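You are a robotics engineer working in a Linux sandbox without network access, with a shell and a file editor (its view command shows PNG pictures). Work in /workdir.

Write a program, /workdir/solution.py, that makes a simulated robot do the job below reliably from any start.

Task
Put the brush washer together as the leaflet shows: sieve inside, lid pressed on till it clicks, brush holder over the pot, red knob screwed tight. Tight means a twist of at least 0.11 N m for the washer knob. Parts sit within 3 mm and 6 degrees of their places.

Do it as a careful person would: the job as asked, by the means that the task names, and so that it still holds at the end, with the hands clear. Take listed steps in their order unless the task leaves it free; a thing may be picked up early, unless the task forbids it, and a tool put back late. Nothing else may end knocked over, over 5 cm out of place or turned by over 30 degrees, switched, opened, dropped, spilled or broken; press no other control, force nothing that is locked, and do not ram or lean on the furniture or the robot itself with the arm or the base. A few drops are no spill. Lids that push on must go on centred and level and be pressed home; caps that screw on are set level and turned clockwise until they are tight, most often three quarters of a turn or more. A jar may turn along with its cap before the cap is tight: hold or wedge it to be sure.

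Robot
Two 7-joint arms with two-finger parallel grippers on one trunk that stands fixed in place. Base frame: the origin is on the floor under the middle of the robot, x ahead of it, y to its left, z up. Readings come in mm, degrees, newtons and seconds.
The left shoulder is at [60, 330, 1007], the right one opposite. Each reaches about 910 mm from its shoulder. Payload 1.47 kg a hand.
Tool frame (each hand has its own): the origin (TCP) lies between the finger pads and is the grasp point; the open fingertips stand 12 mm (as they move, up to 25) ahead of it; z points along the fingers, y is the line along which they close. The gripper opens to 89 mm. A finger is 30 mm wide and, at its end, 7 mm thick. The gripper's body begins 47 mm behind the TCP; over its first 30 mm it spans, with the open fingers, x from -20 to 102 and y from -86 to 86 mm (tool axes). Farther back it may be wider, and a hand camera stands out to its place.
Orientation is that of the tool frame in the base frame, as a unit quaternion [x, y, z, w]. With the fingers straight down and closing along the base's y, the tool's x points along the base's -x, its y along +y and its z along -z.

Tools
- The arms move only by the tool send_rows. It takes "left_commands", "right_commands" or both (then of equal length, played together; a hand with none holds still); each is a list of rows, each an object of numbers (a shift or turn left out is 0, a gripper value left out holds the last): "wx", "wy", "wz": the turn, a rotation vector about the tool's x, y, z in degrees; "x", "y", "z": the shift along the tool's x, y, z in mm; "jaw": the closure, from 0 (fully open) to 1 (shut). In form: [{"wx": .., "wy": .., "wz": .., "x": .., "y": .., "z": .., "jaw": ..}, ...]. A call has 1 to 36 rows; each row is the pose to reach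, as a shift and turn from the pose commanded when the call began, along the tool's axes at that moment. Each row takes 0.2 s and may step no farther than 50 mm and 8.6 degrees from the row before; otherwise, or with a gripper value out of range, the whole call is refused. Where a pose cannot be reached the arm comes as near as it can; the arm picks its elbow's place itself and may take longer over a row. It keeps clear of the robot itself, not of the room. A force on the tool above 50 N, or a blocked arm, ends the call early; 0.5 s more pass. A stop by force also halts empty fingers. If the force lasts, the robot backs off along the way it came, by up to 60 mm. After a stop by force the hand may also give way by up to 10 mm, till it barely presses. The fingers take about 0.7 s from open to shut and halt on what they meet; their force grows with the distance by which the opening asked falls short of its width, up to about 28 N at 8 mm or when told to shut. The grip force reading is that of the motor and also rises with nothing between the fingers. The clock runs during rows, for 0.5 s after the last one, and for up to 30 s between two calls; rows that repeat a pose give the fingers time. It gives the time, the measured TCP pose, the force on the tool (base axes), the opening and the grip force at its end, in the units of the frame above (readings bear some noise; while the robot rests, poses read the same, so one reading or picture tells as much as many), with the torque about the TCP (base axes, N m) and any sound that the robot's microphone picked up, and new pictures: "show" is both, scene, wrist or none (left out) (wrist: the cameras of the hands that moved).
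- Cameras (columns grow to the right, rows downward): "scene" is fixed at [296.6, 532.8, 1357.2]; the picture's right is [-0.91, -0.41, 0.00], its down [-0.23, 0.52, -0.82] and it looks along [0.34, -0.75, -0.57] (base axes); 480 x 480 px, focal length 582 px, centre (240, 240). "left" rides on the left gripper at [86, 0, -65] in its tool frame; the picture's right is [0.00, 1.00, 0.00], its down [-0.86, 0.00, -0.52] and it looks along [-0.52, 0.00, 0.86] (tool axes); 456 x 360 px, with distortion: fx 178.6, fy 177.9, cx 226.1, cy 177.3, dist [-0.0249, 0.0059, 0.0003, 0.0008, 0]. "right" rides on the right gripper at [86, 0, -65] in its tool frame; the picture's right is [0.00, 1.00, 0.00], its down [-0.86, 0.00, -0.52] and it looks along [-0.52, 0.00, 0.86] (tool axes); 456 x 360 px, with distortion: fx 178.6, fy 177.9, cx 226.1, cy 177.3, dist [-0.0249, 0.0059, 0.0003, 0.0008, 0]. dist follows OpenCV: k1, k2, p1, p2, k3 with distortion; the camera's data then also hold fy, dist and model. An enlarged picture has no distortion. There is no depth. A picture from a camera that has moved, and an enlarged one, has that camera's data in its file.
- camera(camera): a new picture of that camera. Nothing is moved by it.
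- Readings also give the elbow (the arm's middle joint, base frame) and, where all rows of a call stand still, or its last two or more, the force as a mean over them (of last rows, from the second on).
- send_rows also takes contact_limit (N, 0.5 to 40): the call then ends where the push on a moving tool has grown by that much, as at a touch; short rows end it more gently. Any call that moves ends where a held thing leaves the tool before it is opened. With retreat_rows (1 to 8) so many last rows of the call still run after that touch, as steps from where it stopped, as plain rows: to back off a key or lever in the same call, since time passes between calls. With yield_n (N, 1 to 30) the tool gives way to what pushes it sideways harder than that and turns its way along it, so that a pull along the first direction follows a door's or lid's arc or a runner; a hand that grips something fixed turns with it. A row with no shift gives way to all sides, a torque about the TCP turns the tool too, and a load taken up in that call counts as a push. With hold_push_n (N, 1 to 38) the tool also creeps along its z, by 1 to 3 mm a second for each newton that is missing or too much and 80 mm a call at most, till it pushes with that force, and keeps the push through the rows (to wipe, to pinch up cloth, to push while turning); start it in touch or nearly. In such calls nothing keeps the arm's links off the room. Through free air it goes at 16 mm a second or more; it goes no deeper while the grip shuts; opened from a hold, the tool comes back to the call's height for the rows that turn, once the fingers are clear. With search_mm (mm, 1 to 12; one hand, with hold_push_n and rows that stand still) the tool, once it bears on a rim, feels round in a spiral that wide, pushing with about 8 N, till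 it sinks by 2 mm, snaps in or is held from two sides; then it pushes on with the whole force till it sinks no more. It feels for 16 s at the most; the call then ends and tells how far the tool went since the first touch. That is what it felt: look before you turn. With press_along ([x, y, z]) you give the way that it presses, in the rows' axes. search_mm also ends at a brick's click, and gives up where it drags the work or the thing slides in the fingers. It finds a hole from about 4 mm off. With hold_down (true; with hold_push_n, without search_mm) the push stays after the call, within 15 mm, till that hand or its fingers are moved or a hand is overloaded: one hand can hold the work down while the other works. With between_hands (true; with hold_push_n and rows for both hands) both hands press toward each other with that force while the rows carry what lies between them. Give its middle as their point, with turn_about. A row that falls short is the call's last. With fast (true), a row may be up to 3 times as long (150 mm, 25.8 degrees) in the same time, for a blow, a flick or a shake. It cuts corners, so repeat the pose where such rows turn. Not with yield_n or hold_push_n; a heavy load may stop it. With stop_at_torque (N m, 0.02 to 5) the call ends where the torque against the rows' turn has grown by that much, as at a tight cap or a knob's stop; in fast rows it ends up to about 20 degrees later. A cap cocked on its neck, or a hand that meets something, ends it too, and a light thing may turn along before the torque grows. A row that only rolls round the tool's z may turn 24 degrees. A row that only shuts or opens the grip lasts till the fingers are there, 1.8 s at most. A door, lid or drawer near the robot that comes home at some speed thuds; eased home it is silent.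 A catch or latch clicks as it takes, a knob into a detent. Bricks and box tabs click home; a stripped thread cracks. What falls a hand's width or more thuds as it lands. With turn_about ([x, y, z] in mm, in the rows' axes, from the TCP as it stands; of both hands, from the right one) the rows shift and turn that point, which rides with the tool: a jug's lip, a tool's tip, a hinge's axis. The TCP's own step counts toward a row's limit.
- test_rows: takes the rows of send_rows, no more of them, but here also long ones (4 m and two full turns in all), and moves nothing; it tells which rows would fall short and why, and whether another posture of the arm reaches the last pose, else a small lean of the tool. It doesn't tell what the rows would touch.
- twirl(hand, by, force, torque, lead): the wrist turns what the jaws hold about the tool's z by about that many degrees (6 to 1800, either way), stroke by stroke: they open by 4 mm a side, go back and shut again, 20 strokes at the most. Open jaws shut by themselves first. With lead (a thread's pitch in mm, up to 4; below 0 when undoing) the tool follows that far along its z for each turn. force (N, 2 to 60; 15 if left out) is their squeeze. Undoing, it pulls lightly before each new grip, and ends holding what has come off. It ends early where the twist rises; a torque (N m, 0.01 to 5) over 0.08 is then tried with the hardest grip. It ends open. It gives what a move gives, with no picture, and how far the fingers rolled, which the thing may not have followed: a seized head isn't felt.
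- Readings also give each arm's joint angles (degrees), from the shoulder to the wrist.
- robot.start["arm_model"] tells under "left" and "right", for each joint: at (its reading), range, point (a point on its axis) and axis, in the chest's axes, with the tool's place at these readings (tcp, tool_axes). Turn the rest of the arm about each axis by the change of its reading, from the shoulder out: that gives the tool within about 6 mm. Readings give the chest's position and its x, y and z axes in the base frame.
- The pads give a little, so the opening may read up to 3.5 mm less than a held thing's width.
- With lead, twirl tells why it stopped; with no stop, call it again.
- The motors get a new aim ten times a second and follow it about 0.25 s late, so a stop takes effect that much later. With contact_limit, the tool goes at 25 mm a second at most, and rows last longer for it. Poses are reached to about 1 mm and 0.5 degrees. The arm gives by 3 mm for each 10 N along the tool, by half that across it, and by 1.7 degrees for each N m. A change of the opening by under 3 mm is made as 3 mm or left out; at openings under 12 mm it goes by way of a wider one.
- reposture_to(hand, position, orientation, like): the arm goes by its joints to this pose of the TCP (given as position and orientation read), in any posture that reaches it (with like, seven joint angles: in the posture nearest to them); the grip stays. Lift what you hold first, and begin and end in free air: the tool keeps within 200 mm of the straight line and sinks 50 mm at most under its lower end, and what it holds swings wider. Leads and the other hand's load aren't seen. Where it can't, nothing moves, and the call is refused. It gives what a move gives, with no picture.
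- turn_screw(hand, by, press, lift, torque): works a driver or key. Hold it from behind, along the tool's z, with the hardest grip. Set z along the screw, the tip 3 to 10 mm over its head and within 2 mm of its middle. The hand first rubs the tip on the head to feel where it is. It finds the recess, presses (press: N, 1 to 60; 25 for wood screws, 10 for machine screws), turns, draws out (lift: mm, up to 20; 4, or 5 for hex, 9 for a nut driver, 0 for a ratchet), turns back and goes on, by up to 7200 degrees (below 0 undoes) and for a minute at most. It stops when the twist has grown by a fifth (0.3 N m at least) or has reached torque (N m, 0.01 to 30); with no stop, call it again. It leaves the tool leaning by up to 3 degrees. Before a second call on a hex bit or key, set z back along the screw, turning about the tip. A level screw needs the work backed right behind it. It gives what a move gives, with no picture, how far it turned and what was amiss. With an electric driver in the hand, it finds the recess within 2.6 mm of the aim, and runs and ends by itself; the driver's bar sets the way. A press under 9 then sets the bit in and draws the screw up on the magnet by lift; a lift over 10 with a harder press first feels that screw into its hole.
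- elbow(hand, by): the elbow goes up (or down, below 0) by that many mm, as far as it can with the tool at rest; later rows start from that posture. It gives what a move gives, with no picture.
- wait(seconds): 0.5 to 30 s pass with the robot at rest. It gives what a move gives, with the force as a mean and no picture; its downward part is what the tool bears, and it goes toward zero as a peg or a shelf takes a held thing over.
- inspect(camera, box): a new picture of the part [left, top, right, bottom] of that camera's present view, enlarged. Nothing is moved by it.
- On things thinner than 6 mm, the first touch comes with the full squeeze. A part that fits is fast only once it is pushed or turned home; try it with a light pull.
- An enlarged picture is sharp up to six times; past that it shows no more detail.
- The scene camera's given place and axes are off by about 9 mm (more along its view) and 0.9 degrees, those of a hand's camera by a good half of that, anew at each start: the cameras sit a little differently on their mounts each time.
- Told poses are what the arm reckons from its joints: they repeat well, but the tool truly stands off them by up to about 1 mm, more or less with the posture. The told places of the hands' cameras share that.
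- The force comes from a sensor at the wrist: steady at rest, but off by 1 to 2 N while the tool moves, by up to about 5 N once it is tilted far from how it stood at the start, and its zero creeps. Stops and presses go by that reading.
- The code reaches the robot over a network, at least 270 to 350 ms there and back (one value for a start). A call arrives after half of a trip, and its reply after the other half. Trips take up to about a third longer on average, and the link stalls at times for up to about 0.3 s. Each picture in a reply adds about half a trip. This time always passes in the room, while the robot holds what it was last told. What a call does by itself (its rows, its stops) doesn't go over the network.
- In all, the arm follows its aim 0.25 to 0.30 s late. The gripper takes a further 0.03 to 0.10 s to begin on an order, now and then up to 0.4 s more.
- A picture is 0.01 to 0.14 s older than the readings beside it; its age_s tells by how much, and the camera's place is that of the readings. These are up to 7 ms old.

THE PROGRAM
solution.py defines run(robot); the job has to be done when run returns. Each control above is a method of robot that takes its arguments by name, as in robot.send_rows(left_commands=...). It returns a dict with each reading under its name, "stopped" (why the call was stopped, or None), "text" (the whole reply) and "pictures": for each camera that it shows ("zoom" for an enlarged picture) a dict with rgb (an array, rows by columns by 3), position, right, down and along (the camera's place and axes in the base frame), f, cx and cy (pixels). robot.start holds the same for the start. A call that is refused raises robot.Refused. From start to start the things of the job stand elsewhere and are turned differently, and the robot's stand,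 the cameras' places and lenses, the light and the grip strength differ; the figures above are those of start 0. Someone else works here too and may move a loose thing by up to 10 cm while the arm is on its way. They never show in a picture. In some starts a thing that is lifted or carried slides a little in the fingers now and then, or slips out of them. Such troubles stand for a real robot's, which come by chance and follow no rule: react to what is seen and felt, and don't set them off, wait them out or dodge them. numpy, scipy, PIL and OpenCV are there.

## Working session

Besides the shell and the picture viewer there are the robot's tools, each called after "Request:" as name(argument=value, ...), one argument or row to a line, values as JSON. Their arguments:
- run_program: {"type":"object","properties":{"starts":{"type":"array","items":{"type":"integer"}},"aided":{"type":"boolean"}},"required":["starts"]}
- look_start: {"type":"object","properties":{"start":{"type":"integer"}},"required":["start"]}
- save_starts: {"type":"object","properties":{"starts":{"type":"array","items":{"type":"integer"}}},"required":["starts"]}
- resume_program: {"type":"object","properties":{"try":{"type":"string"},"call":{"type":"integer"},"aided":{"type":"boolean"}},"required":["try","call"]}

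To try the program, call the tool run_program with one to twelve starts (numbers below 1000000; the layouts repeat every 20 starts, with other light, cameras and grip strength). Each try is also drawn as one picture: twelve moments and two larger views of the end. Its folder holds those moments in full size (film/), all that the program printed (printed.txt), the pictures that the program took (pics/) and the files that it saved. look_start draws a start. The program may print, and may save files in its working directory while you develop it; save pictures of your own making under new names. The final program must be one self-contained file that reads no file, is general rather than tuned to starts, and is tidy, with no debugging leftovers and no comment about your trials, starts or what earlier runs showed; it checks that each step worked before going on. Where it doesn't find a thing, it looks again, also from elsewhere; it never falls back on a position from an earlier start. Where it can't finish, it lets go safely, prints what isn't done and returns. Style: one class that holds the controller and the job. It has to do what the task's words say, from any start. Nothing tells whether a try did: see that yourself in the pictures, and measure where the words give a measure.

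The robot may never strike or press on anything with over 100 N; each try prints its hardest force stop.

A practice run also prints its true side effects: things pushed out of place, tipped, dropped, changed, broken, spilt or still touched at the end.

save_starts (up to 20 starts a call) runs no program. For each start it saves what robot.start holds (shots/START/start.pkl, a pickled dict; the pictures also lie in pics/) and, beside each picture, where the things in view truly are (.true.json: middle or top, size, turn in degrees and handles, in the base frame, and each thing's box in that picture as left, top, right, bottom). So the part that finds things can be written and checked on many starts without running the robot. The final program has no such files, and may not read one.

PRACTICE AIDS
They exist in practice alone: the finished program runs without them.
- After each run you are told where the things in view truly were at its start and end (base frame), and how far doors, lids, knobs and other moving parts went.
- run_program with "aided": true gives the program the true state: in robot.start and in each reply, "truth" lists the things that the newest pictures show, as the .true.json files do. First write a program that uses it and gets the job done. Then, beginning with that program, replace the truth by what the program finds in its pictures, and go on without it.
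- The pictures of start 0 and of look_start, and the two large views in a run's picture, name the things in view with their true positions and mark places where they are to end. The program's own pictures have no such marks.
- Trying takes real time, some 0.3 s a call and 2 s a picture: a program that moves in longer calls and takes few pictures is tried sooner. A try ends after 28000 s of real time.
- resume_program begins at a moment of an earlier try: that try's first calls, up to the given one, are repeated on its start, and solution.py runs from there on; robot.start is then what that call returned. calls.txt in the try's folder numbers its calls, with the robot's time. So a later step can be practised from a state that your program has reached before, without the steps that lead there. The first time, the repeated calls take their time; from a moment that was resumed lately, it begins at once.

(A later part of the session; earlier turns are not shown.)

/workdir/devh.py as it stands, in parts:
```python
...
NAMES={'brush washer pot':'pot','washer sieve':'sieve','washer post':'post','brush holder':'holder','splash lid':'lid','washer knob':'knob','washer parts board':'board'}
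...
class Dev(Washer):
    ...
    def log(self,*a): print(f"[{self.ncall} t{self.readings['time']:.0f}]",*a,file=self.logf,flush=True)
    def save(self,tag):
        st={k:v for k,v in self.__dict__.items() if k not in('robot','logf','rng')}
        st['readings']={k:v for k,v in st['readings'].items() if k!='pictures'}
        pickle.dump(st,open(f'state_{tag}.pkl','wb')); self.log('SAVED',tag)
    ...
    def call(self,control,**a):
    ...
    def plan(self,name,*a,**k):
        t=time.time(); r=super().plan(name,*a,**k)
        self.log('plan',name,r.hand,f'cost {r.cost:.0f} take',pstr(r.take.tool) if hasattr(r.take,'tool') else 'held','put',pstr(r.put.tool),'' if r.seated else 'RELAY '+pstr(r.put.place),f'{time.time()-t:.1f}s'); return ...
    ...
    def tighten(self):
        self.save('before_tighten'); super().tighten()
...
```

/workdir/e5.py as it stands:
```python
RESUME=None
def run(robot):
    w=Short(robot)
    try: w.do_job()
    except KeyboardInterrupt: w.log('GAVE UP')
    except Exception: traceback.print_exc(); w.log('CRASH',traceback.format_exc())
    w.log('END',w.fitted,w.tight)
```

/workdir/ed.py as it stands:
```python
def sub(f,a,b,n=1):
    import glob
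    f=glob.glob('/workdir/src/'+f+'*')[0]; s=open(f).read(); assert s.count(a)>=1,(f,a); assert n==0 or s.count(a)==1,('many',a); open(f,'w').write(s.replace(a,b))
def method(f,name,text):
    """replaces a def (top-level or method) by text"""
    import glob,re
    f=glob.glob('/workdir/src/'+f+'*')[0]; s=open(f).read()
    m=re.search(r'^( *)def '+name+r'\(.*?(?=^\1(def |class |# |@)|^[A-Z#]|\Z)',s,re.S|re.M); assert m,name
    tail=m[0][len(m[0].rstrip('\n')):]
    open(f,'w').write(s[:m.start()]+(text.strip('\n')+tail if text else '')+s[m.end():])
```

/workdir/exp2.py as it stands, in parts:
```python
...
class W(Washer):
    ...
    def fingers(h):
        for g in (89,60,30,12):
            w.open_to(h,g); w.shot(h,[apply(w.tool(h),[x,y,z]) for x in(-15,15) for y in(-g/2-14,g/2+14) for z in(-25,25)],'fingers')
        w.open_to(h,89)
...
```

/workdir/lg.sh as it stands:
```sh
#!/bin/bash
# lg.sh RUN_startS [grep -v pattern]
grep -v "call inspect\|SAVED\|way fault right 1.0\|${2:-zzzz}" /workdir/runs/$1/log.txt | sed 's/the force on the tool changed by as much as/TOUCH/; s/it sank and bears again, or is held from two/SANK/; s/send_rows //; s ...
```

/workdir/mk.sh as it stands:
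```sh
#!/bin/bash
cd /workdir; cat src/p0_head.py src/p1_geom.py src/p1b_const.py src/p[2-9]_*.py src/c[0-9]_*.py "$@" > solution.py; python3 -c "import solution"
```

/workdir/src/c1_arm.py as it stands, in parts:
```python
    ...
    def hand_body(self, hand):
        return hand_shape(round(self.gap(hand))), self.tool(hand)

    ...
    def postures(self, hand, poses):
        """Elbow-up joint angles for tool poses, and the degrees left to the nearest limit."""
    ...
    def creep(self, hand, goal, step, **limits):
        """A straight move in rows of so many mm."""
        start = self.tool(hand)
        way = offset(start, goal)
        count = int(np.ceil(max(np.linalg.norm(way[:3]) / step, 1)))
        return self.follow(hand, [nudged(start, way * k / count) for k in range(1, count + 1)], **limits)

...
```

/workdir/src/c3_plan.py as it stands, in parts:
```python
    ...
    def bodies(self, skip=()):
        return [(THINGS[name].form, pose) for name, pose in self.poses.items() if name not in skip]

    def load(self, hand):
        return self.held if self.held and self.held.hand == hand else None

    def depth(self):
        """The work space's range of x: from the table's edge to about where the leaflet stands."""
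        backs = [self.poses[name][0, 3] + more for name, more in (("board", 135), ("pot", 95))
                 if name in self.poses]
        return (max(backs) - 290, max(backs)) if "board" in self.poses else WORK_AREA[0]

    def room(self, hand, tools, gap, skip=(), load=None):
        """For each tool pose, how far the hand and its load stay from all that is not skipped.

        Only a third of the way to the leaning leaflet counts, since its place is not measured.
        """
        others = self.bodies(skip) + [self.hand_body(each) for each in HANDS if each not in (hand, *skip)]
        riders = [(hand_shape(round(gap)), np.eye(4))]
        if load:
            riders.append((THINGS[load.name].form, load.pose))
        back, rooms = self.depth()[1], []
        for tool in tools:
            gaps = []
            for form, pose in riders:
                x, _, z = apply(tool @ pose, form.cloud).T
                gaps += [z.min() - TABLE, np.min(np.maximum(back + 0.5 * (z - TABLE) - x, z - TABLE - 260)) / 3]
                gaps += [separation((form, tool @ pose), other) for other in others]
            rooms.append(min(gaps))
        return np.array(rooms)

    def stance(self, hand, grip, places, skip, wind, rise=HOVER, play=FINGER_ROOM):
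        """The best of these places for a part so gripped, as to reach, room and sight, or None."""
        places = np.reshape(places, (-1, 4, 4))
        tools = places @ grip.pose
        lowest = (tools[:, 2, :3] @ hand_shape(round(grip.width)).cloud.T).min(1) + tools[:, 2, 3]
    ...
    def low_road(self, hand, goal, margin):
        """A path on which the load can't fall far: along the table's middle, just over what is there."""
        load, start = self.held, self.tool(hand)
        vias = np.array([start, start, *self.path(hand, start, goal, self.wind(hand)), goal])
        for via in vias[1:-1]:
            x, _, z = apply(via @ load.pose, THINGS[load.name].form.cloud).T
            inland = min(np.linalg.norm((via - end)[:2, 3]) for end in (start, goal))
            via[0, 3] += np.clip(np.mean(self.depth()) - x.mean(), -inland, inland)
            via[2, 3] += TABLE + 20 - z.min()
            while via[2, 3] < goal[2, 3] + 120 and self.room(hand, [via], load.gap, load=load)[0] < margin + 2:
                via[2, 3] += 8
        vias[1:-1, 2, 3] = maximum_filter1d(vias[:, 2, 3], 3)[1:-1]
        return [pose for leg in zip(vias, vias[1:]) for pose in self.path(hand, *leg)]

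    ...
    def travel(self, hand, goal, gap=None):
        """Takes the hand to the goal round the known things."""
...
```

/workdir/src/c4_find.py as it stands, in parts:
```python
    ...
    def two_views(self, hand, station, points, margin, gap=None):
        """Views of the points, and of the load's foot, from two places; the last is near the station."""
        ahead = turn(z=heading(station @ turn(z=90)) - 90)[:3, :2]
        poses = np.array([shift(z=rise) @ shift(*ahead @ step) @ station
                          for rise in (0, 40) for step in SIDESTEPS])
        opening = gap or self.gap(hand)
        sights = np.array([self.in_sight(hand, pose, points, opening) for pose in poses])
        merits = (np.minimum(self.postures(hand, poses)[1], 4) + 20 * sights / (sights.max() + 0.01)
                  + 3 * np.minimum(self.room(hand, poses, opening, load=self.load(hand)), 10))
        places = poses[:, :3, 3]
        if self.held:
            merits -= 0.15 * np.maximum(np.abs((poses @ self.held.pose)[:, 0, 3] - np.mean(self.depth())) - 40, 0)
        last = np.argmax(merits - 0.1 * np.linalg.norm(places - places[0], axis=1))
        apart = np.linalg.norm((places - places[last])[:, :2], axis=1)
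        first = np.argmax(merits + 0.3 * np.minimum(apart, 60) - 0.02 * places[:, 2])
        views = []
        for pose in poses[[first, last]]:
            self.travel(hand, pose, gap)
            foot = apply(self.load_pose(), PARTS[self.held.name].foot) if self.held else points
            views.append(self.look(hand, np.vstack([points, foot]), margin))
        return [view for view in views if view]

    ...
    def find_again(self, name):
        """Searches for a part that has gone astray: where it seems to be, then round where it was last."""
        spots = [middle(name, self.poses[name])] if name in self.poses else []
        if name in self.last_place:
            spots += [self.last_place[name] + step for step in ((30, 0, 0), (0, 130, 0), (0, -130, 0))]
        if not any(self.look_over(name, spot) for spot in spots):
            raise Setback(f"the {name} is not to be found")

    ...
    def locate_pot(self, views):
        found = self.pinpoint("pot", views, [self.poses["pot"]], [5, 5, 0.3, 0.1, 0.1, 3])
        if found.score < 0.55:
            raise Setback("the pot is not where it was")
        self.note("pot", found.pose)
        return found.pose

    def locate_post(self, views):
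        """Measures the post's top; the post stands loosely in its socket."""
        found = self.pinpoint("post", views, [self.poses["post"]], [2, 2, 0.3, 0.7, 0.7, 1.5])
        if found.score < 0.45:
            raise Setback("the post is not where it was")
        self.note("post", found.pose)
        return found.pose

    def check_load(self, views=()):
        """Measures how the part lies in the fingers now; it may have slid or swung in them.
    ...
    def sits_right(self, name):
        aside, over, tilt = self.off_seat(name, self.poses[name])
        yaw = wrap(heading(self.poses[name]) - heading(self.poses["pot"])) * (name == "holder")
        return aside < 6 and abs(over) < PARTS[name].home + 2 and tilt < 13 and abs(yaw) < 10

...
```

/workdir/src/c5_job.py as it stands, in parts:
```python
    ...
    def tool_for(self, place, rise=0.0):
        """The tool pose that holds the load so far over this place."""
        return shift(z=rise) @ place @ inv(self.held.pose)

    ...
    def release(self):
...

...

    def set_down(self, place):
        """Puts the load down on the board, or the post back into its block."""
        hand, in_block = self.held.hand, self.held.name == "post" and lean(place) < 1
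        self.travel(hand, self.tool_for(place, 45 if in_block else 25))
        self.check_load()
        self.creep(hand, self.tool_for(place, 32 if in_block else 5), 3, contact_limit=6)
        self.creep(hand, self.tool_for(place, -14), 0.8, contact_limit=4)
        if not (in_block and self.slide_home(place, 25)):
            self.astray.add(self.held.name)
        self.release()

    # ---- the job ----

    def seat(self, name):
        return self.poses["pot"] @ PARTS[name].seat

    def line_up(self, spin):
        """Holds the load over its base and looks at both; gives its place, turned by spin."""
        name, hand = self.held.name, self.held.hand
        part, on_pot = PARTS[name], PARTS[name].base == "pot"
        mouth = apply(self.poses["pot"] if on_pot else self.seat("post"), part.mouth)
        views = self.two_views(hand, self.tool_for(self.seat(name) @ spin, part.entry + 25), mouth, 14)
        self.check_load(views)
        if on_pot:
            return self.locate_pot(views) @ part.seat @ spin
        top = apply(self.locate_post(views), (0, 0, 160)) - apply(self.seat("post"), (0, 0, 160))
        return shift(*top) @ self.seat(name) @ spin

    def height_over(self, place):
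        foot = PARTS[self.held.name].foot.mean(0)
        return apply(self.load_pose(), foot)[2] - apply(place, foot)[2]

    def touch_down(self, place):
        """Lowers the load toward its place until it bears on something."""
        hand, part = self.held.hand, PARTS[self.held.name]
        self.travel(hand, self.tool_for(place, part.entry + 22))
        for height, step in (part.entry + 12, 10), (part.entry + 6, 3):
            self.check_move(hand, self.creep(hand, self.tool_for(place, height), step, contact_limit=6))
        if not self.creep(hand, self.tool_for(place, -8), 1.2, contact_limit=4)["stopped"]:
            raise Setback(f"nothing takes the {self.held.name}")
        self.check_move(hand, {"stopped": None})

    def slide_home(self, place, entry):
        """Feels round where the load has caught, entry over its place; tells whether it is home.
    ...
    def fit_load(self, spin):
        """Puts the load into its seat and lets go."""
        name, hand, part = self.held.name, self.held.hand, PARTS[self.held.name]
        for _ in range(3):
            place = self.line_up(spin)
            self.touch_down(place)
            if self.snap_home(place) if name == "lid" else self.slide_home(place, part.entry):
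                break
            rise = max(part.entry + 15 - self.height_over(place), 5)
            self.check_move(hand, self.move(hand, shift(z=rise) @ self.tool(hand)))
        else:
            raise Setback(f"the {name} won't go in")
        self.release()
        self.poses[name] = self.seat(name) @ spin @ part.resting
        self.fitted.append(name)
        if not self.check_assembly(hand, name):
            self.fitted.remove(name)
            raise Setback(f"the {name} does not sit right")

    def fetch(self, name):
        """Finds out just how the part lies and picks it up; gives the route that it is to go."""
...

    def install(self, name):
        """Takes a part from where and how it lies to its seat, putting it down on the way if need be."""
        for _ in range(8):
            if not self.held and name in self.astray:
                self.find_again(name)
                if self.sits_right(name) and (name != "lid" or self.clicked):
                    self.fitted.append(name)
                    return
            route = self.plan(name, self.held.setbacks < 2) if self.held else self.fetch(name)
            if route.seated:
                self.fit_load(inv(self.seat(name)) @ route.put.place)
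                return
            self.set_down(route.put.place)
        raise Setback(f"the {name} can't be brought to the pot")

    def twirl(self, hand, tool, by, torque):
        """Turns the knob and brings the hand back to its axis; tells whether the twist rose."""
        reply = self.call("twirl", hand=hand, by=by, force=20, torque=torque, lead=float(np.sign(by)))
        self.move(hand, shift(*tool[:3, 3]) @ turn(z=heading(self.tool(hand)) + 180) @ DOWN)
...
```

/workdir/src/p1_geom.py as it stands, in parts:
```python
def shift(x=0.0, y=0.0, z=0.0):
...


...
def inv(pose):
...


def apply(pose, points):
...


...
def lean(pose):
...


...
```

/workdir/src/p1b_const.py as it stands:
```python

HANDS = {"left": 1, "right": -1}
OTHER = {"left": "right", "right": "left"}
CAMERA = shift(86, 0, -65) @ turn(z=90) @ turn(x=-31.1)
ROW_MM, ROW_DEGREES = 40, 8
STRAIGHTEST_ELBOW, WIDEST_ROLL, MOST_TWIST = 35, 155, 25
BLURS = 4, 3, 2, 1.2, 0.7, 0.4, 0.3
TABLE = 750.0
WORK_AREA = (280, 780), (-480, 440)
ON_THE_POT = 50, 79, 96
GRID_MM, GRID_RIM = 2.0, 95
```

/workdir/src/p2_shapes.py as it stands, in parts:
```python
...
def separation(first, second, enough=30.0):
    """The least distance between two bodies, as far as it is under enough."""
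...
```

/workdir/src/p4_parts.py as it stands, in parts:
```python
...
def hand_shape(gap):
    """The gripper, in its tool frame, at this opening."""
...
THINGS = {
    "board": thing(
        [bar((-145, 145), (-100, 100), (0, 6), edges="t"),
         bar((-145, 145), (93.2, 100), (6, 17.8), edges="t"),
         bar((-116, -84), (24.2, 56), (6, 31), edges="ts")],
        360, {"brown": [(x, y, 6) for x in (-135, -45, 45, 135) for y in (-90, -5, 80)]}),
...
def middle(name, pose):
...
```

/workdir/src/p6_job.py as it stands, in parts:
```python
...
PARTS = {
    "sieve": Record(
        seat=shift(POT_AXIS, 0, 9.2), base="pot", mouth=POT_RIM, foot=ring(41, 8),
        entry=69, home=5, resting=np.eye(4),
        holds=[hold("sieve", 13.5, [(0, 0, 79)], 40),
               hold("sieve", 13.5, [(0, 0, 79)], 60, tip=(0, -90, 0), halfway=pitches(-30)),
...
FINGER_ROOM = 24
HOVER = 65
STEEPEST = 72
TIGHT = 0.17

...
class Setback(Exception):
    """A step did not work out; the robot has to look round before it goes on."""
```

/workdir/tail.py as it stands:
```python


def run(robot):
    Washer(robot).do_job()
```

```bash
cd /workdir && python3 - <<'EOF'
from ed import *
sub('p6','HOVER = 65\n','HOVER = 65\nSAG = 14\n')
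sub('c3','''        vias[1:-1, 2, 3] = maximum_filter1d(vias[:, 2, 3], 3)[1:-1]
''','''        vias[1:-1, 2, 3] += SAG
        vias[1:-1, 2, 3] = maximum_filter1d(vias[:, 2, 3], 3)[1:-1]
''')
sub('c4','''        merits = (np.minimum(self.postures(hand, poses)[1], 4) + 20 * sights / (sights.max() + 0.01)
                  + 3 * np.minimum(self.room(hand, poses, opening, load=self.load(hand)), 10))
''','''        rooms = self.room(hand, shift(z=-SAG * bool(self.held)) @ poses, opening, load=self.load(hand))
        merits = (np.minimum(self.postures(hand, poses)[1], 4) + 20 * sights / (sights.max() + 0.01)
                  + 3 * np.minimum(rooms, 10))
''')
method('c3','room','''
    def room(self, hand, tools, gap, skip=(), load=None):
        """For each tool pose, how far the hand and its load stay from all that is not skipped.

        The leaflet leans back behind the pot, on that side of the board's middle. Only a third of
        the way to it counts, since its place is not measured.
        """
        others = self.bodies(skip) + [self.hand_body(each) for each in HANDS if each not in (hand, *skip)]
        riders = [(hand_shape(round(gap)), np.eye(4))]
        if load:
            riders.append((THINGS[load.name].form, load.pose))
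        back, rooms = self.depth()[1], []
        board, pot = (self.poses.get(name, np.eye(4))[1, 3] for name in ("board", "pot"))
        side = np.sign(board - pot) * bool(board and pot)
        for tool in tools:
            gaps = []
            for form, pose in riders:
                x, y, z = (apply(tool @ pose, form.cloud) - (back, board, TABLE)).T
                gaps += [z.min(), np.max([0.5 * z - x, z - 260, side * y], axis=0).min() / 3]
                gaps += [separation((form, tool @ pose), other) for other in others]
            rooms.append(min(gaps))
        return np.array(rooms)
''')
method('c5','set_down','''
    def set_down(self, place):
        """Puts the load down on the board, or the post back into its block."""
        hand, in_block = self.held.hand, self.held.name == "post" and lean(place) < 1
        self.travel(hand, self.tool_for(place, 50 if in_block else 25))
        self.check_load()
        self.creep(hand, self.tool_for(place, 32 if in_block else 5), 3, contact_limit=6)
        self.lower(self.tool_for(place, -14), 0.8)
        if not (in_block and self.slide_home(place, 25)):
            self.astray.add(self.held.name)
        self.release()

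    def lower(self, goal, step):
        """Lowers the load toward a goal till it bears on something, as it must before it gets there."""
        if not self.creep(self.held.hand, goal, step, contact_limit=4)["stopped"]:
            raise Setback(f"nothing takes the {self.held.name}")
''')
sub('c5','''        if not self.creep(hand, self.tool_for(place, -8), 1.2, contact_limit=4)["stopped"]:
            raise Setback(f"nothing takes the {self.held.name}")
''','''        self.lower(self.tool_for(place, -8), 1.2)
''')
method('c5','line_up','''
    def line_up(self, spin):
        """Holds the load over its base and looks at both.

        Gives its place, turned by spin, or None if it has moved much in the fingers.
        """
        name, hand, known = self.held.name, self.held.hand, self.held.pose
        part, on_pot = PARTS[name], PARTS[name].base == "pot"
        mouth = apply(self.poses["pot"] if on_pot else self.seat("post"), part.mouth)
        views = self.two_views(hand, self.tool_for(self.seat(name) @ spin, part.entry + 25), mouth, 14)
        self.check_load(views)
        if np.linalg.norm(apply(self.held.pose - known, part.foot.mean(0))) > 12:
            return None
        if on_pot:
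            return self.locate_pot(views) @ part.seat @ spin
        top = apply(self.locate_post(views), (0, 0, 160)) - apply(self.seat("post"), (0, 0, 160))
        return shift(*top) @ self.seat(name) @ spin
''')
sub('c5','''        """Puts the load into its seat and lets go."""''','''        """Puts the load into its seat and lets go; gives up at once if the grip has changed."""''')
sub('c5','''            place = self.line_up(spin)
''','''            place = self.line_up(spin)
            if place is None:
                return
''')
method('c5','install','''
    def install(self, name):
        """Takes a part from where and how it lies to its seat, putting it down on the way if need be."""
        for _ in range(8):
            if not self.held and name in self.astray:
                self.find_again(name)
                if self.sits_right(name) and (name != "lid" or self.clicked):
                    self.fitted.append(name)
                    return
            route = self.plan(name, self.held.setbacks < 2) if self.held else self.fetch(name)
            if route.seated:
                self.fit_load(inv(self.seat(name)) @ route.put.place)
            else:
                self.set_down(route.put.place)
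            if name in self.fitted:
                return
        raise Setback(f"the {name} can't be brought to the pot")
''')
EOF
grep -n "np.clip(area\[0\]\|self.depth()" src/c*.py | cut -c1-170
```

```text
src/c3_plan.py:25:        back, rooms = self.depth()[1], []
src/c3_plan.py:145:            via[0, 3] += np.clip(np.mean(self.depth()) - x.mean(), -inland, inland)
src/c4_find.py:41:            area = np.clip(area[0], *self.depth()), area[1]
src/c4_find.py:72:        views = [self.look(hand, list(product(self.depth(), span, [TABLE])), 0) for hand in HANDS for span in spans]
src/c4_find.py:133:            merits -= 0.15 * np.maximum(np.abs((poses @ self.held.pose)[:, 0, 3] - np.mean(self.depth())) - 40, 0)
src/c4_find.py:146:        spot = np.r_[np.clip(spot[0], self.depth()[0] + 40, self.depth()[1] - 40), spot[1], TABLE + 10]
```

```bash
cd /workdir && python3 - <<'EOF'
from ed import *
sub('c5','''        self.lower(self.tool_for(place, -14), 0.8)
        if not (in_block and self.slide_home(place, 25)):
            self.astray.add(self.held.name)
        self.release()

    def lower(self, goal, step):
        """Lowers the load toward a goal till it bears on something, as it must before it gets there."""
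        if not self.creep(self.held.hand, goal, step, contact_limit=4)["stopped"]:
            raise Setback(f"nothing takes the {self.held.name}")
''','''        touched = self.creep(hand, self.tool_for(place, -14), 0.8, contact_limit=4)["stopped"]
        if in_block and not (touched and self.slide_home(place, 25)):
            raise Setback("the post won't go back into its block")
        if not in_block:
            self.astray.add(self.held.name)
        self.release()
''')
sub('c5','''        self.lower(self.tool_for(place, -8), 1.2)
''','''        if not self.creep(hand, self.tool_for(place, -8), 1.2, contact_limit=4)["stopped"]:
            raise Setback(f"nothing takes the {self.held.name}")
''')
EOF
cat t_road.py | head -40
```

```text
import sys,time
from t_fall import *
from scipy.spatial.transform import Rotation as Ro
for s in map(int,sys.argv[1:]):
    w=world(s)
    for name in PARTS:
        w.held=None; q=w.plan(name); h=q.hand
        w.held=Record(name=name,hand=h,pose=inv(q.take.tool)@q.take.place,width=q.width,gap=q.width,setbacks=0); del w.poses[name]
        T=shift(z=45 if name=='post' else 20)@q.take.tool
        w.readings[h+'_position']=T[:3,3]; w.readings[h+'_orientation']=Ro.from_matrix(T[:3,:3]).as_quat(); w.readings[h+'_joint angles']=w.postures(h,T)[0][0]
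        G=shift(z=PARTS[name].entry+25)@q.put.tool; t=time.time(); way=w.way(h,G,q.width)
        C=[apply(p@w.held.pose,THINGS[name].form.cloud) for p in way.poses]
        print(s,name,h[0],f'fault {way.fault:.1f} {time.time()-t:.1f}s z',' '.join(f'{c[:,2].min()-750:.0f}' for c in C),*(['| x',' '.join(f'{c[:,0].mean()-w.poses["board"][0,3]:.0f}' for c in C[::2])] if name=='post' else []))
        w.poses[name]=w.seat(name); w.fitted.append(name)
```

```bash
cd /workdir && ./mk.sh tail.py && python3 t_road.py 14 3 | cut -c1-200; ./mk.sh devh.py e5.py
```

```text
14 sieve r fault 0.0 0.2s z 58 62 66 66 66 82 94 106 106 106 106 106 103
14 lid r fault 0.0 0.2s z 34 34 54 74 90 106 106 122 122 122 122 103
14 post l fault 0.0 0.2s z 66 66 66 58 34 34 34 34 34 34 34 58 82 82 73 | x 33 3 -10 -10 -10 -10 -7 20
14 holder r fault 0.0 0.5s z 34 34 58 58 58 42 42 42 42 42 42 42 42 42 74 106 138 170 190 210 210 210 210 202 202 210 210 199
14 knob r fault 0.0 0.3s z 42 42 42 42 66 74 111 149 186 202 210 210 199
3 sieve r fault 0.0 0.5s z 34 42 50 66 66 66 66 66 66 66 66 66 66 66 66 66 66 66 66 66 86 106 106 106 106 114 114 114 106 106 114 114 103
3 lid r fault 0.0 0.5s z 34 34 34 34 34 34 34 34 34 34 34 34 34 66 98 106 106 106 106 106 122 122 122 122 122 122 122 122 122 122 103
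3 post r fault 0.0 0.3s z 66 66 66 34 34 34 34 34 34 34 34 34 34 34 34 61 87 114 122 130 130 130 130 130 114 94 73 | x 35 -7 -10 -10 -10 -10 -10 -10 -10 -10 -10 -10 24 24
3 holder r fault 0.0 0.4s z 34 34 34 34 42 42 42 42 50 50 50 50 50 58 82 114 130 130 130 130 166 202 202 202 199
3 knob r fault 0.0 0.5s z 50 50 34 69 103 138 162 186 194 194 194 194 194 202 202 199
```

Request:
run_program(
  starts=[134,141,142,143,144,145,146,147],
  aided=true,
)

```text
start 134: the program ran to its end; ended at 593 s after 212 calls; force stops 0; side effects: none; picture: runs/036_start134/film.png
truly, at the start (base frame, mm): brush washer pot middle [518.0, -162.0, 789.0], turned 102.0 degrees; washer sieve middle [524.0, 115.0, 800.0], turned -86.0 degrees; washer post middle [520.0, 203.0, 839.0], turned -86.0 degrees; brush holder middle [419.0, 156.0, 762.0], turned -86.0 degrees; splash lid middle [459.0, 6.0, 770.0], turned -86.0 degrees; washer knob middle [567.0, 18.0, 763.0], turned -162.0 degrees; washer parts board middle [487.0, 100.0, 765.0], turned -86.0 degrees; brush washer leaflet middle [721.0, -130.0, 883.0], turned -87.0 degrees; wide 26 mm flat paintbrush middle [644.0, 230.0, 756.0], turned 87.0 degrees; 6 mm round paintbrush middle [693.0, 255.0, 754.0], turned 89.0 degrees; plastic cup middle [784.0, 189.0, 786.0], turned -120.0 degrees; water mister trigger middle [870.0, 61.0, 930.0], turned to -0.0 degrees (shut 0.0, open 20.0)
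truly, at the end (base frame, mm): brush washer pot middle [518.0, -162.0, 789.0], turned 102.0 degrees; washer sieve middle [521.0, -178.0, 803.0], turned -130.0 degrees; washer post middle [507.0, -110.0, 841.0], turned -168.0 degrees; brush holder middle [522.0, -159.0, 903.0], turned 100.0 degrees; splash lid middle [521.0, -177.0, 832.0], turned -120.0 degrees; washer knob middle [507.0, -111.0, 917.0], turned 119.0 degrees
truly, parts that move: water mister trigger turns from 0 (shut) to 20 (open) degrees: -0 at the start, -0 to -0 on the way, -0 at the end
Done: the brush washer is put together.

start 141: the program ran to its end; ended at 500 s after 175 calls; force stops 0; side effects: none; picture: runs/036_start141/film.png
truly, at the start (base frame, mm): brush washer pot middle [458.0, -201.0, 789.0], turned 3.0 degrees; washer sieve middle [459.0, 77.0, 800.0], turned -87.0 degrees; washer post middle [457.0, 165.0, 839.0], turned -87.0 degrees; brush holder middle [339.0, 154.0, 762.0], turned -78.0 degrees; splash lid middle [391.0, -31.0, 770.0], turned -87.0 degrees; washer knob middle [387.0, 214.0, 760.0], turned -169.0 degrees; washer parts board middle [421.0, 63.0, 765.0], turned -87.0 degrees; brush washer leaflet middle [664.0, -180.0, 883.0], turned -95.0 degrees; wide 26 mm flat paintbrush middle [594.0, 180.0, 756.0], turned 87.0 degrees; 6 mm round paintbrush middle [643.0, 205.0, 754.0], turned 89.0 degrees
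truly, at the end (base frame, mm): brush washer pot middle [458.0, -202.0, 789.0], turned 2.0 degrees; washer sieve middle [443.0, -203.0, 803.0], turned 125.0 degrees; washer post middle [511.0, -199.0, 841.0], turned -178.0 degrees; brush holder middle [461.0, -208.0, 903.0], turned 3.0 degrees; splash lid middle [442.0, -202.0, 832.0], turned -116.0 degrees; washer knob middle [510.0, -199.0, 917.0], turned 130.0 degrees; jar lid middle [610.0, 675.0, 809.0], turned -16.0 degrees; ochre paint jar middle [610.0, 675.0, 781.0], turned -16.0 degrees; plastic plate middle [670.0, 500.0, 756.0], turned -90.0 degrees; pencil middle [663.0, 371.0, 753.0], turned -22.0 degrees
truly, parts that move: water mister trigger turns from 0 (shut) to 20 (open) degrees: -0 at the start, -0 to -0 on the way, -0 at the end
Done: the brush washer is put together.

start 142: the program ran to its end; ended at 462 s after 197 calls; force stops 0; side effects: bw sieve on the floor; picture: runs/036_start142/film.png
truly, at the start (base frame, mm): brush washer pot middle [454.0, -223.0, 789.0], turned 92.0 degrees; washer sieve middle [478.0, 92.0, 800.0], turned -90.0 degrees; washer post middle [480.0, 180.0, 839.0], turned -90.0 degrees; brush holder middle [371.0, 195.0, 762.0], turned -144.0 degrees; splash lid middle [405.0, -12.0, 770.0], turned -90.0 degrees; washer knob middle [493.0, -38.0, 763.0], turned -125.0 degrees; brush washer leaflet middle [671.0, -184.0, 883.0], turned -92.0 degrees; washer parts board middle [440.0, 80.0, 765.0], turned -90.0 degrees; wide 26 mm flat paintbrush middle [594.0, 180.0, 756.0], turned 87.0 degrees; 6 mm round paintbrush middle [643.0, 205.0, 754.0], turned 89.0 degrees
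truly, at the end (base frame, mm): brush washer pot middle [365.0, -200.0, 789.0], turned 90.0 degrees; washer sieve middle [506.0, -738.0, 44.0], turned -111.0 degrees; washer post middle [480.0, 180.0, 839.0], turned -90.0 degrees; brush holder middle [371.0, 195.0, 762.0], turned -144.0 degrees; splash lid middle [405.0, 1.0, 770.0], turned -91.0 degrees; washer knob middle [493.0, -38.0, 763.0], turned -125.0 degrees; brush washer leaflet middle [671.0, -184.0, 883.0], turned -92.0 degrees; jar lid middle [610.0, 675.0, 809.0], turned -16.0 degrees; ochre paint jar middle [610.0, 675.0, 781.0], turned -16.0 degrees; plastic plate middle [670.0, 500.0, 756.0], turned -90.0 degrees; pencil middle [663.0, 371.0, 753.0], turned -22.0 degrees
truly, parts that move: water mister trigger turns from 0 (shut) to 20 (open) degrees: -0 at the start, -0 to -0 on the way, -0 at the end

start 143: the program ran to its end; ended at 479 s after 178 calls; force stops 0; side effects: none; picture: runs/036_start143/film.png
truly, at the start (base frame, mm): brush washer pot middle [487.0, -266.0, 789.0], turned -81.0 degrees; washer sieve middle [508.0, 49.0, 800.0], turned -87.0 degrees; washer post middle [506.0, 137.0, 839.0], turned -87.0 degrees; brush holder middle [404.0, 98.0, 762.0], turned 89.0 degrees; splash lid middle [440.0, -58.0, 770.0], turned -87.0 degrees; washer knob middle [535.0, -62.0, 763.0], turned -87.0 degrees; washer parts board middle [471.0, 36.0, 765.0], turned -87.0 degrees; brush washer leaflet middle [711.0, -247.0, 883.0], turned -90.0 degrees; wide 26 mm flat paintbrush middle [644.0, 130.0, 756.0], turned 87.0 degrees; 6 mm round paintbrush middle [693.0, 155.0, 754.0], turned 89.0 degrees
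truly, at the end (base frame, mm): brush washer pot middle [487.0, -266.0, 789.0], turned -81.0 degrees; washer sieve middle [485.0, -250.0, 803.0], turned 42.0 degrees; washer post middle [495.0, -319.0, 841.0], turned -171.0 degrees; brush holder middle [484.0, -268.0, 903.0], turned -84.0 degrees; splash lid middle [484.0, -250.0, 832.0], turned -110.0 degrees; washer knob middle [495.0, -318.0, 917.0], turned 169.0 degrees; jar lid middle [660.0, 625.0, 809.0], turned -16.0 degrees; ochre paint jar middle [660.0, 625.0, 781.0], turned -16.0 degrees
truly, parts that move: water mister trigger turns from 0 (shut) to 20 (open) degrees: -0 at the start, -0 to -0 on the way, -0 at the end
Done: the brush washer is put together.

start 144: the program ran to its end; ended at 486 s after 172 calls; force stops 0; side effects: none; picture: runs/036_start144/film.png
truly, at the start (base frame, mm): brush washer pot middle [577.0, -250.0, 789.0], turned -146.0 degrees; washer sieve middle [641.0, 38.0, 800.0], turned -90.0 degrees; washer post middle [643.0, 126.0, 839.0], turned -90.0 degrees; brush holder middle [520.0, 125.0, 762.0], turned -39.0 degrees; splash lid middle [568.0, -66.0, 770.0], turned -90.0 degrees; washer knob middle [663.0, -74.0, 763.0], turned -90.0 degrees; jar lid middle [760.0, 625.0, 809.0], turned -16.0 degrees; ochre paint jar middle [760.0, 625.0, 781.0], turned -16.0 degrees; plastic plate middle [820.0, 450.0, 756.0], turned -90.0 degrees
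truly, at the end (base frame, mm): brush washer pot middle [577.0, -250.0, 789.0], turned -146.0 degrees; washer sieve middle [590.0, -240.0, 803.0], turned -117.0 degrees; washer post middle [533.0, -280.0, 841.0], turned -146.0 degrees; brush holder middle [574.0, -248.0, 903.0], turned -149.0 degrees; splash lid middle [591.0, -241.0, 832.0], turned -95.0 degrees; washer knob middle [534.0, -279.0, 917.0], turned 135.0 degrees
truly, parts that move: water mister trigger turns from 0 (shut) to 20 (open) degrees: -0 at the start, -0 to -0 on the way, -0 at the end
Done: the brush washer is put together.

start 145: the program ran to its end; ended at 460 s after 174 calls; force stops 0; side effects: none; picture: runs/036_start145/film.png
truly, at the start (base frame, mm): brush washer pot middle [541.0, -283.0, 789.0], turned 109.0 degrees; washer sieve middle [480.0, 85.0, 800.0], turned 23.0 degrees; washer post middle [586.0, 139.0, 839.0], turned -90.0 degrees; brush holder middle [576.0, 181.0, 762.0], turned -179.0 degrees; splash lid middle [484.0, -76.0, 770.0], turned -144.0 degrees; washer knob middle [593.0, -103.0, 763.0], turned -83.0 degrees; washer parts board middle [546.0, 39.0, 765.0], turned -90.0 degrees; brush washer leaflet middle [764.0, -223.0, 883.0], turned -91.0 degrees; wide 26 mm flat paintbrush middle [694.0, 130.0, 756.0], turned 87.0 degrees
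truly, at the end (base frame, mm): brush washer pot middle [542.0, -282.0, 789.0], turned 109.0 degrees; washer sieve middle [546.0, -297.0, 803.0], turned -17.0 degrees; washer post middle [524.0, -232.0, 841.0], turned -161.0 degrees; brush holder middle [544.0, -280.0, 903.0], turned 105.0 degrees; splash lid middle [547.0, -298.0, 832.0], turned -178.0 degrees; washer knob middle [525.0, -233.0, 917.0], turned -120.0 degrees
truly, parts that move: water mister trigger turns from 0 (shut) to 20 (open) degrees: -0 at the start, -0 to -0 on the way, -0 at the end
Done: the brush washer is put together.

start 146: the program ran to its end; ended at 560 s after 209 calls; force stops 0; side effects: none; picture: runs/036_start146/film.png
truly, at the start (base frame, mm): brush washer pot middle [572.0, -243.0, 789.0], turned -167.0 degrees; washer sieve middle [609.0, 37.0, 800.0], turned -90.0 degrees; washer post middle [610.0, 125.0, 839.0], turned -90.0 degrees; brush holder middle [483.0, 168.0, 762.0], turned -112.0 degrees; splash lid middle [482.0, -91.0, 769.0], turned 166.0 degrees; washer knob middle [613.0, -35.0, 763.0], turned 115.0 degrees; washer parts board middle [571.0, 25.0, 765.0], turned -90.0 degrees; wide 26 mm flat paintbrush middle [744.0, 130.0, 756.0], turned 87.0 degrees; 6 mm round paintbrush middle [793.0, 155.0, 754.0], turned 89.0 degrees
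truly, at the end (base frame, mm): brush washer pot middle [572.0, -243.0, 789.0], turned -167.0 degrees; washer sieve middle [587.0, -239.0, 803.0], turned -105.0 degrees; washer post middle [520.0, -255.0, 841.0], turned -166.0 degrees; brush holder middle [568.0, -239.0, 904.0], turned -168.0 degrees; splash lid middle [587.0, -239.0, 832.0], turned 147.0 degrees; washer knob middle [520.0, -256.0, 917.0], turned -30.0 degrees
Done: the brush washer is put together.

start 147: the program ran to its end; ended at 487 s after 173 calls; force stops 0; side effects: none; picture: runs/036_start147/film.png
truly, at the start (base frame, mm): brush washer pot middle [483.0, -277.0, 789.0], turned -150.0 degrees; washer sieve middle [516.0, 33.0, 800.0], turned -91.0 degrees; washer post middle [520.0, 121.0, 839.0], turned -91.0 degrees; brush holder middle [415.0, 84.0, 762.0], turned -91.0 degrees; splash lid middle [440.0, -69.0, 770.0], turned -91.0 degrees; washer knob middle [469.0, 107.0, 763.0], turned -65.0 degrees; washer parts board middle [477.0, 22.0, 765.0], turned -91.0 degrees; brush washer leaflet middle [716.0, -250.0, 883.0], turned -94.0 degrees; wide 26 mm flat paintbrush middle [644.0, 130.0, 756.0], turned 87.0 degrees
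truly, at the end (base frame, mm): brush washer pot middle [483.0, -276.0, 789.0], turned -151.0 degrees; washer sieve middle [497.0, -268.0, 803.0], turned -122.0 degrees; washer post middle [437.0, -303.0, 841.0], turned -61.0 degrees; brush holder middle [482.0, -278.0, 903.0], turned -158.0 degrees; splash lid middle [497.0, -269.0, 832.0], turned -107.0 degrees; washer knob middle [438.0, -302.0, 917.0], turned 138.0 degrees; jar lid middle [660.0, 625.0, 809.0], turned -16.0 degrees; ochre paint jar middle [660.0, 625.0, 781.0], turned -16.0 degrees
truly, parts that move: water mister trigger turns from 0 (shut) to 20 (open) degrees: -0 at the start, -0 to -0 on the way, -0 at the end
Done: the brush washer is put together.
```

```bash
cd /workdir && python3 sm.py 036
```

```text
036_start134
   [112 t222] call send_rows right the held thing left the tool at 428.3,126.7,802.9 y94.0 l179.8 gap 0.0 h -121.8
   [114 t226] SETBACK the holder is not to be seen in the fingers
   [212 t593] END ['sieve', 'lid', 'post', 'holder', 'knob'] True
036_start141
   [22 t40] held 0.72 [-1.2, 0.5, 4.1, -0.4, -0.1, -0.0]
   [84 t164] held 0.88 [-1.2, -0.4, 3.6, 0.2, -0.1, -0.0]
   [115 t225] held 0.84 [1.0, 0.2, 3.4, -0.1, 4.2, -0.2]
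   [130 t253] pin knob f30 s0.35 l0.0/28 ERR  2.77  2.85 -2.97
   [136 t265] held 0.56 [-2.2, 0.3, 3.3, -0.1, 4.5, -0.1]
   [175 t500] END ['sieve', 'lid', 'post', 'holder', 'knob'] True
036_start142
   [22 t37] held 0.77 [-0.6, -0.6, 4.2, 0.5, -0.0, 0.0]
   [23 t42] call send_rows right the held thing left the tool at 405.0,-222.1,945.5 y108.6 l179.2 gap 0.0 h 97.5
   [23 t42] SETBACK the sieve has slipped
   [25 t44] call send_rows right {'heard': 'thud, thud'} at 405.1,-222.2,945.5 y108.7 l179.4 gap 0.0 h 97.5
   [35 t55] recognise sieve f4 s0.47 l6.8/0 ERR -64.06 499.35 828.73
   [40 t82] recognise sieve NONE 6s
   [44 t91] recognise sieve NONE 4s
   [48 t100] recognise sieve NONE 4s
   [52 t110] recognise sieve NONE 4s
   [52 t110] SETBACK the sieve is not to be found
   [62 t122] recognise sieve f9 s0.46 l13.1/0 ERR -139.25  521.3   834.71
   [67 t147] recognise sieve f11 s0.51 l15.2/0 ERR -139.15  534.53  819.37
   [72 t157] pin sieve f13 s0.19 l0.0/0 ERR -141.94  534.35  749.99
   [72 t157] SETBACK the sieve is not where it was
   [80 t165] recognise sieve f14 s0.52 l12.6/0 ERR -138.78  528.66  839.27
   [85 t188] recognise sieve NONE 4s
   [89 t196] recognise sieve NONE 3s
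   [93 t205] recognise sieve NONE 4s
   [97 t215] recognise sieve f19 s0.48 l43.5/0 ERR -175.8   281.08  764.4 
   [103 t227] pin sieve f21 s0.14 l0.0/0 ERR -178.9   280.97  750.03
   [103 t227] SETBACK the sieve is not where it was
   [112 t240] recognise sieve f22 s0.55 l35.6/0 ERR -162.14  502.7   839.76
   ...
   [196 t456] recognise sieve NONE 4s
   [196 t456] SETBACK the sieve is not to be found
   [197 t462] END [] False
036_start143
   [56 t98] held 0.60 [-0.7, -0.0, 6.7, 0.2, -1.1, 0.1]
   [178 t479] END ['sieve', 'lid', 'post', 'holder', 'knob'] True
036_start144
   [172 t486] END ['sieve', 'lid', 'post', 'holder', 'knob'] True
036_start145
   [174 t460] END ['sieve', 'lid', 'post', 'holder', 'knob'] True
036_start146
   [22 t38] held 0.75 [-0.9, 0.1, 22.6, 0.0, -0.3, 0.0]
   [27 t46] call send_rows right the held thing left the tool at 556.8,-117.3,945.8 y133.9 l179.5 gap 0.0 h 79.2
   [27 t46] SETBACK the sieve has slipped
   [165 t316] held 0.69 [-0.0, -0.1, -0.2, 0.1, 3.1, 0.0]
   [209 t560] END ['sieve', 'lid', 'post', 'holder', 'knob'] True
036_start147
   [173 t486] END ['sieve', 'lid', 'post', 'holder', 'knob'] True
```

```bash
cd /workdir && ls runs/036_start147/ | grep -v "^[fd][0-9]"; ls runs/036_start147/film; tail -5 runs/036_start147/printed.txt | cut -c1-300; W=210 ./lg.sh 036_start147 | awk '/plan holder/{on=1} on' | grep -v "reposture" | cut -c1-200
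```

```text
calls.txt
film
film.png
log.txt
pics
printed.txt
solution.py
state_before_holder.pkl
state_before_knob.pkl
state_before_lid.pkl
state_before_post.pkl
state_before_sieve.pkl
state_before_tighten.pkl
00_0s.png
01_21s.png
02_50s.png
03_67s.png
04_92s.png
05_115s.png
06_146s.png
07_173s.png
08_217s.png
09_257s.png
10_388s.png
11_487s.png
Done: the brush washer is put together.
[97 t189] plan holder right cost 13 take 419.0,54.9,783.3 y88.8 l179.9 put 453.1,-292.5,924.8 y29.6 l180.0 0.7s
[101 t195] measure holder f22 score 0.98 n229 420.6,84.1,755.8 y-91.3 l1.1 moved [ 1.2 -0.8 -0.7 -0.2 -1.8 -0. ] ERR [-0.32 0.26 -0.06] yaw -0.3 tilt 0
[101 t195] pin holder f23 score 1.00 n229 420.8,84.1,755.9 y-91.3 l0.0 moved [ 0.1 -0. -0.1 -0. 0. 0. ] ERR [-0.2 0.22 -0.09] yaw -0.3 tilt 0
[101 t195] plan holder right cost 11 take 420.1,54.1,782.8 y88.7 l180.0 put 453.1,-292.5,924.8 y29.6 l180.0 0.4s
[107 t206] held f24 score 0.80 n106 moved [ 0.1 0.1 -0.9 -0. 0.8 0.1] ERR [-0.98 -0.59 0.43] yaw -0.4 tilt 0
[112 t213] held f25 score 0.86 n260 moved [ 0. 0. -0.2 -0.1 0.3 0.2] ERR [-0.74 0.8 1.36] yaw 0.2 tilt 1
[112 t213] pin post f26 score 0.83 n241 436.1,-303.3,758.4 y-60.6 l0.2 moved [ 1.7 -1.2 -0.1 -0.5 -0.2 -0.4] ERR [0.21 0.89 0.38] yaw -0.6 tilt 0
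[117 t227] call right TOUCH F [-0.1, 0.1, 0.2] at 454.6,-292.6,924.5 y29.7 l178.9 gap 18.2 h -0.0
[117 t227] INSERT holder True h -0.4 [ 0.42 0.33 -0.34 -0.04 -0.11 0.05]
[123 t234] pin pot f27 score 0.92 n240 483.7,-276.8,750.0 y-150.3 l0.0 moved [ 1.4 -0.9 0. -0. 0. 0.1] ERR [0.7 0.18 0.02] yaw -0.3 tilt 0
[123 t234] pin holder f28 score 0.82 n224 480.9,-278.5,892.4 y-150.4 l7.7 moved [ 0.5 0.2 -0.4 -0.1 1.3 -0.2] ERR [0.62 0.08 0.42] yaw -0.4 tilt 7
[123 t234] ASSEMBLY holder True [0.72 1.14 7.67]
[123 t234] plan knob right cost 5 take 469.3,108.7,783.6 y28.4 l179.3 put 436.7,-303.6,937.5 y-120.3 l180.0 0.1s
[127 t240] measure knob f29 score 0.79 n222 469.2,107.6,755.9 y13.4 l3.1 moved [ 0.1 -0.8 -0.2 0.1 -3.4 -0. ] ERR [ 0.86 0.66 -0.08] yaw 0.0 tilt 0
[127 t240] pin knob f30 score 0.71 n221 468.3,107.6,755.8 y13.4 l0.1 moved [-0.5 -0.1 -0.2 0. -0.1 0. ] ERR [ 0.31 0.58 -0.18] yaw 0.0 tilt 0
[127 t240] plan knob right cost 4 take 467.8,107.8,783.9 y28.4 l176.9 put 436.7,-303.6,937.5 y-120.3 l180.0 0.2s
[133 t250] held f31 score 0.69 n111 moved [-0.6 -0.1 0.8 0.3 1. 0. ] ERR [-0.68 -0.18 -0.85] yaw 0.0 tilt 0
[139 t260] held f32 score 0.75 n333 moved [-0.8 -0.2 0.6 0.5 -0.4 -0. ] ERR [-0.75 1.25 -1.11] yaw 0.0 tilt 3
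[139 t260] pin post f33 score 0.93 n135 435.0,-304.3,758.3 y-60.9 l1.0 moved [-2.5 0.1 -0.1 -0.5 0.7 -0.4] ERR [-0.88 -0.37 0.31] yaw -0.9 tilt 1
[143 t270] call right TOUCH F [0.1, 0.7, -0.3] at 436.5,-304.2,943.1 y-120.0 l179.3 gap 25.7 h 4.6
[143 t270] INSERT knob True h 4.3 [ 0.36 -0.11 4.29 -0.06 -0.36 -0.19]
[149 t276] pin pot f34 score 0.89 n461 482.4,-276.9,750.1 y-150.2 l0.0 moved [-1.3 -0.1 0.1 0. -0. 0.1] ERR [-0.59 0.07 0.06] yaw -0.2 tilt 0
[149 t276] pin knob f35 score 0.87 n225 437.1,-303.6,916.2 y59.8 l4.8 moved [ 1.6 0.3 0.2 -4.6 1.4 -0. ] ERR [-0.72 -0.02 0.16] yaw -0.0 tilt 1
[149 t276] ASSEMBLY knob True [1.64 6.18 4.82]
[153 t281] pin knob f36 score 0.79 n217 436.9,-303.5,917.0 y59.8 l4.2 moved [-0.2 0.1 0.8 0.9 0.6 -0.1] ERR [-0.87 -0.01 0.96] yaw -0.0 tilt 1
[157 t338] call twirl right ['fingers rolled: 720.0', 'strokes: 5'] F [0.5, 0.7, -0.2] at 435.8,-301.7,938.3 y-120.4 l179.1 gap 38.3
[159 t388] call twirl right ['fingers rolled: 720.0', 'strokes: 5'] F [0.7, 0.1, -0.3] at 436.8,-303.3,939.0 y-120.4 l179.3 gap 38.9
[161 t439] call twirl right ['fingers rolled: 720.0', 'strokes: 5'] F [0.8, 0.5, -0.2] at 436.1,-302.3,937.7 y-120.1 l178.9 gap 39.6
[163 t462] call twirl right TWIST ['fingers rolled: 20.0', 'strokes: 2'] F [0.9, 0.2, -0.8] at 436.3,-302.5,940.5 y19.8 l179.7 gap 38.9
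[165 t475] call twirl right TWIST ['fingers rolled: 7.0', 'strokes: 2'] F [0.7, 0.3, -0.4] at 436.8,-303.3,940.5 y8.6 l180.0 gap 39.6
[172 t482] pin pot f37 score 0.84 n337 483.3,-276.3,750.1 y-150.6 l0.0 moved [ 0.9 0.6 0.1 -0. -0. -0.4] ERR [ 0.34 -0.32 0.05] yaw 0.4 tilt 0
[172 t482] pin knob f38 score 0.89 n217 437.2,-302.4,909.3 y-0.4 l3.1 moved [ 0.6 -0.6 -0.7 -3. -0.7 -0. ] ERR [-0.85 -0.01 -0.7 ] yaw 0.0 tilt 1
[172 t482] ASSEMBLY knob True [ 1.15 -0.69 3.11]
[173 t486] END ['sieve', 'lid', 'post', 'holder', 'knob'] True
```

View /workdir/runs/036_start147/film.png

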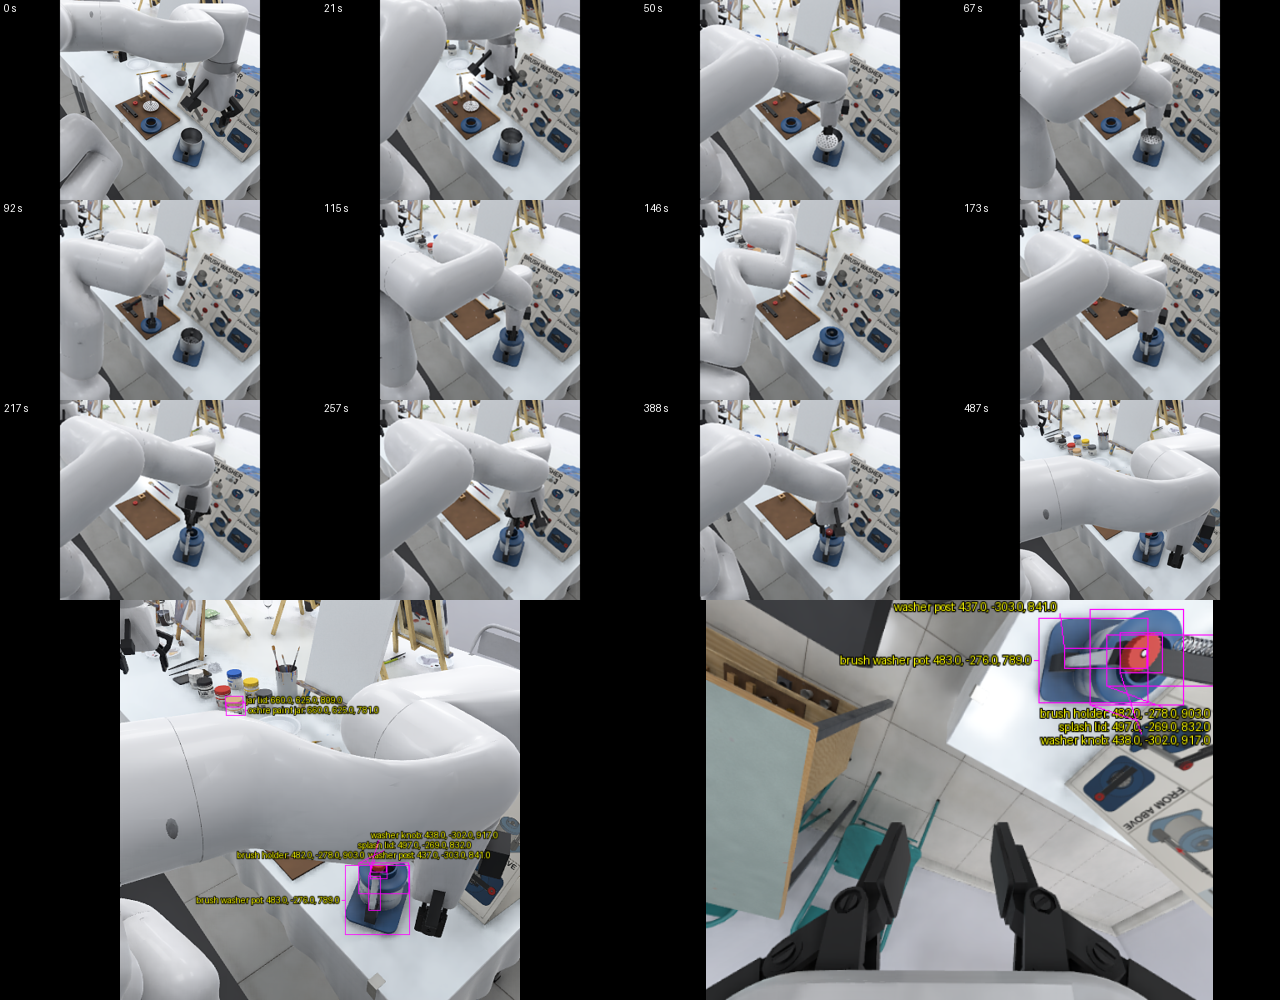

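```bash
cd /workdir && cat e9.py; grep SAVED runs/036_start147/log.txt runs/036_start145/log.txt runs/034_start132/log.txt | grep tighten; cat > e10.py <<'EOF'
RESUME='/workdir/runs/036_start147/state_before_tighten.pkl'
class X(Dev):
    def tt(self,hand):
        self.call('camera',camera=hand)
        self.log('TRUTH',[(NAMES[t['name']],t['centre'],t['yaw'],t['tilt']) for t in self.seen_truth if NAMES.get(t['name']) in('holder','knob','pot','post')])
    def twirl(self,hand,tool,by,torque):
        for k in range(max(by//240,1)):
            r=super().twirl(hand,tool,min(by,240),torque); self.tt(hand)
            if r: break
        return r
def run(robot):
    w=X(robot)
    try: w.tighten(); w.save('after')
    except Exception: traceback.print_exc(); w.log('CRASH',traceback.format_exc())
EOF
./mk.sh devh.py e10.py
```

```text
RESUME='/workdir/runs/031_start122/state_before_knob.pkl'
class Short(Dev):
    def withdraw(self):
        super().withdraw(); self.nset=getattr(self,'nset',0)+1
        if self.nset>=5: raise KeyboardInterrupt
    def swing_to(self,hand,goal):
        r=super().swing_to(hand,goal); self.log('swing',hand,r,pstr(goal),self.joints(hand)); return r
def run(robot):
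    w=Short(robot); w.astray.add('knob'); w.poses.pop('knob'); w.last_place['knob']=np.array([452,-169,947.])
    try:
        w.draw_back('left'); w.do_job()
    except KeyboardInterrupt: w.log('GAVE UP')
    except Exception: traceback.print_exc(); w.log('CRASH',traceback.format_exc())
    w.log('END',w.fitted,w.tight)
runs/036_start147/log.txt:[149 t276] SAVED before_tighten
runs/036_start145/log.txt:[149 t264] SAVED before_tighten
runs/034_start132/log.txt:[148 t289] SAVED before_tighten
```

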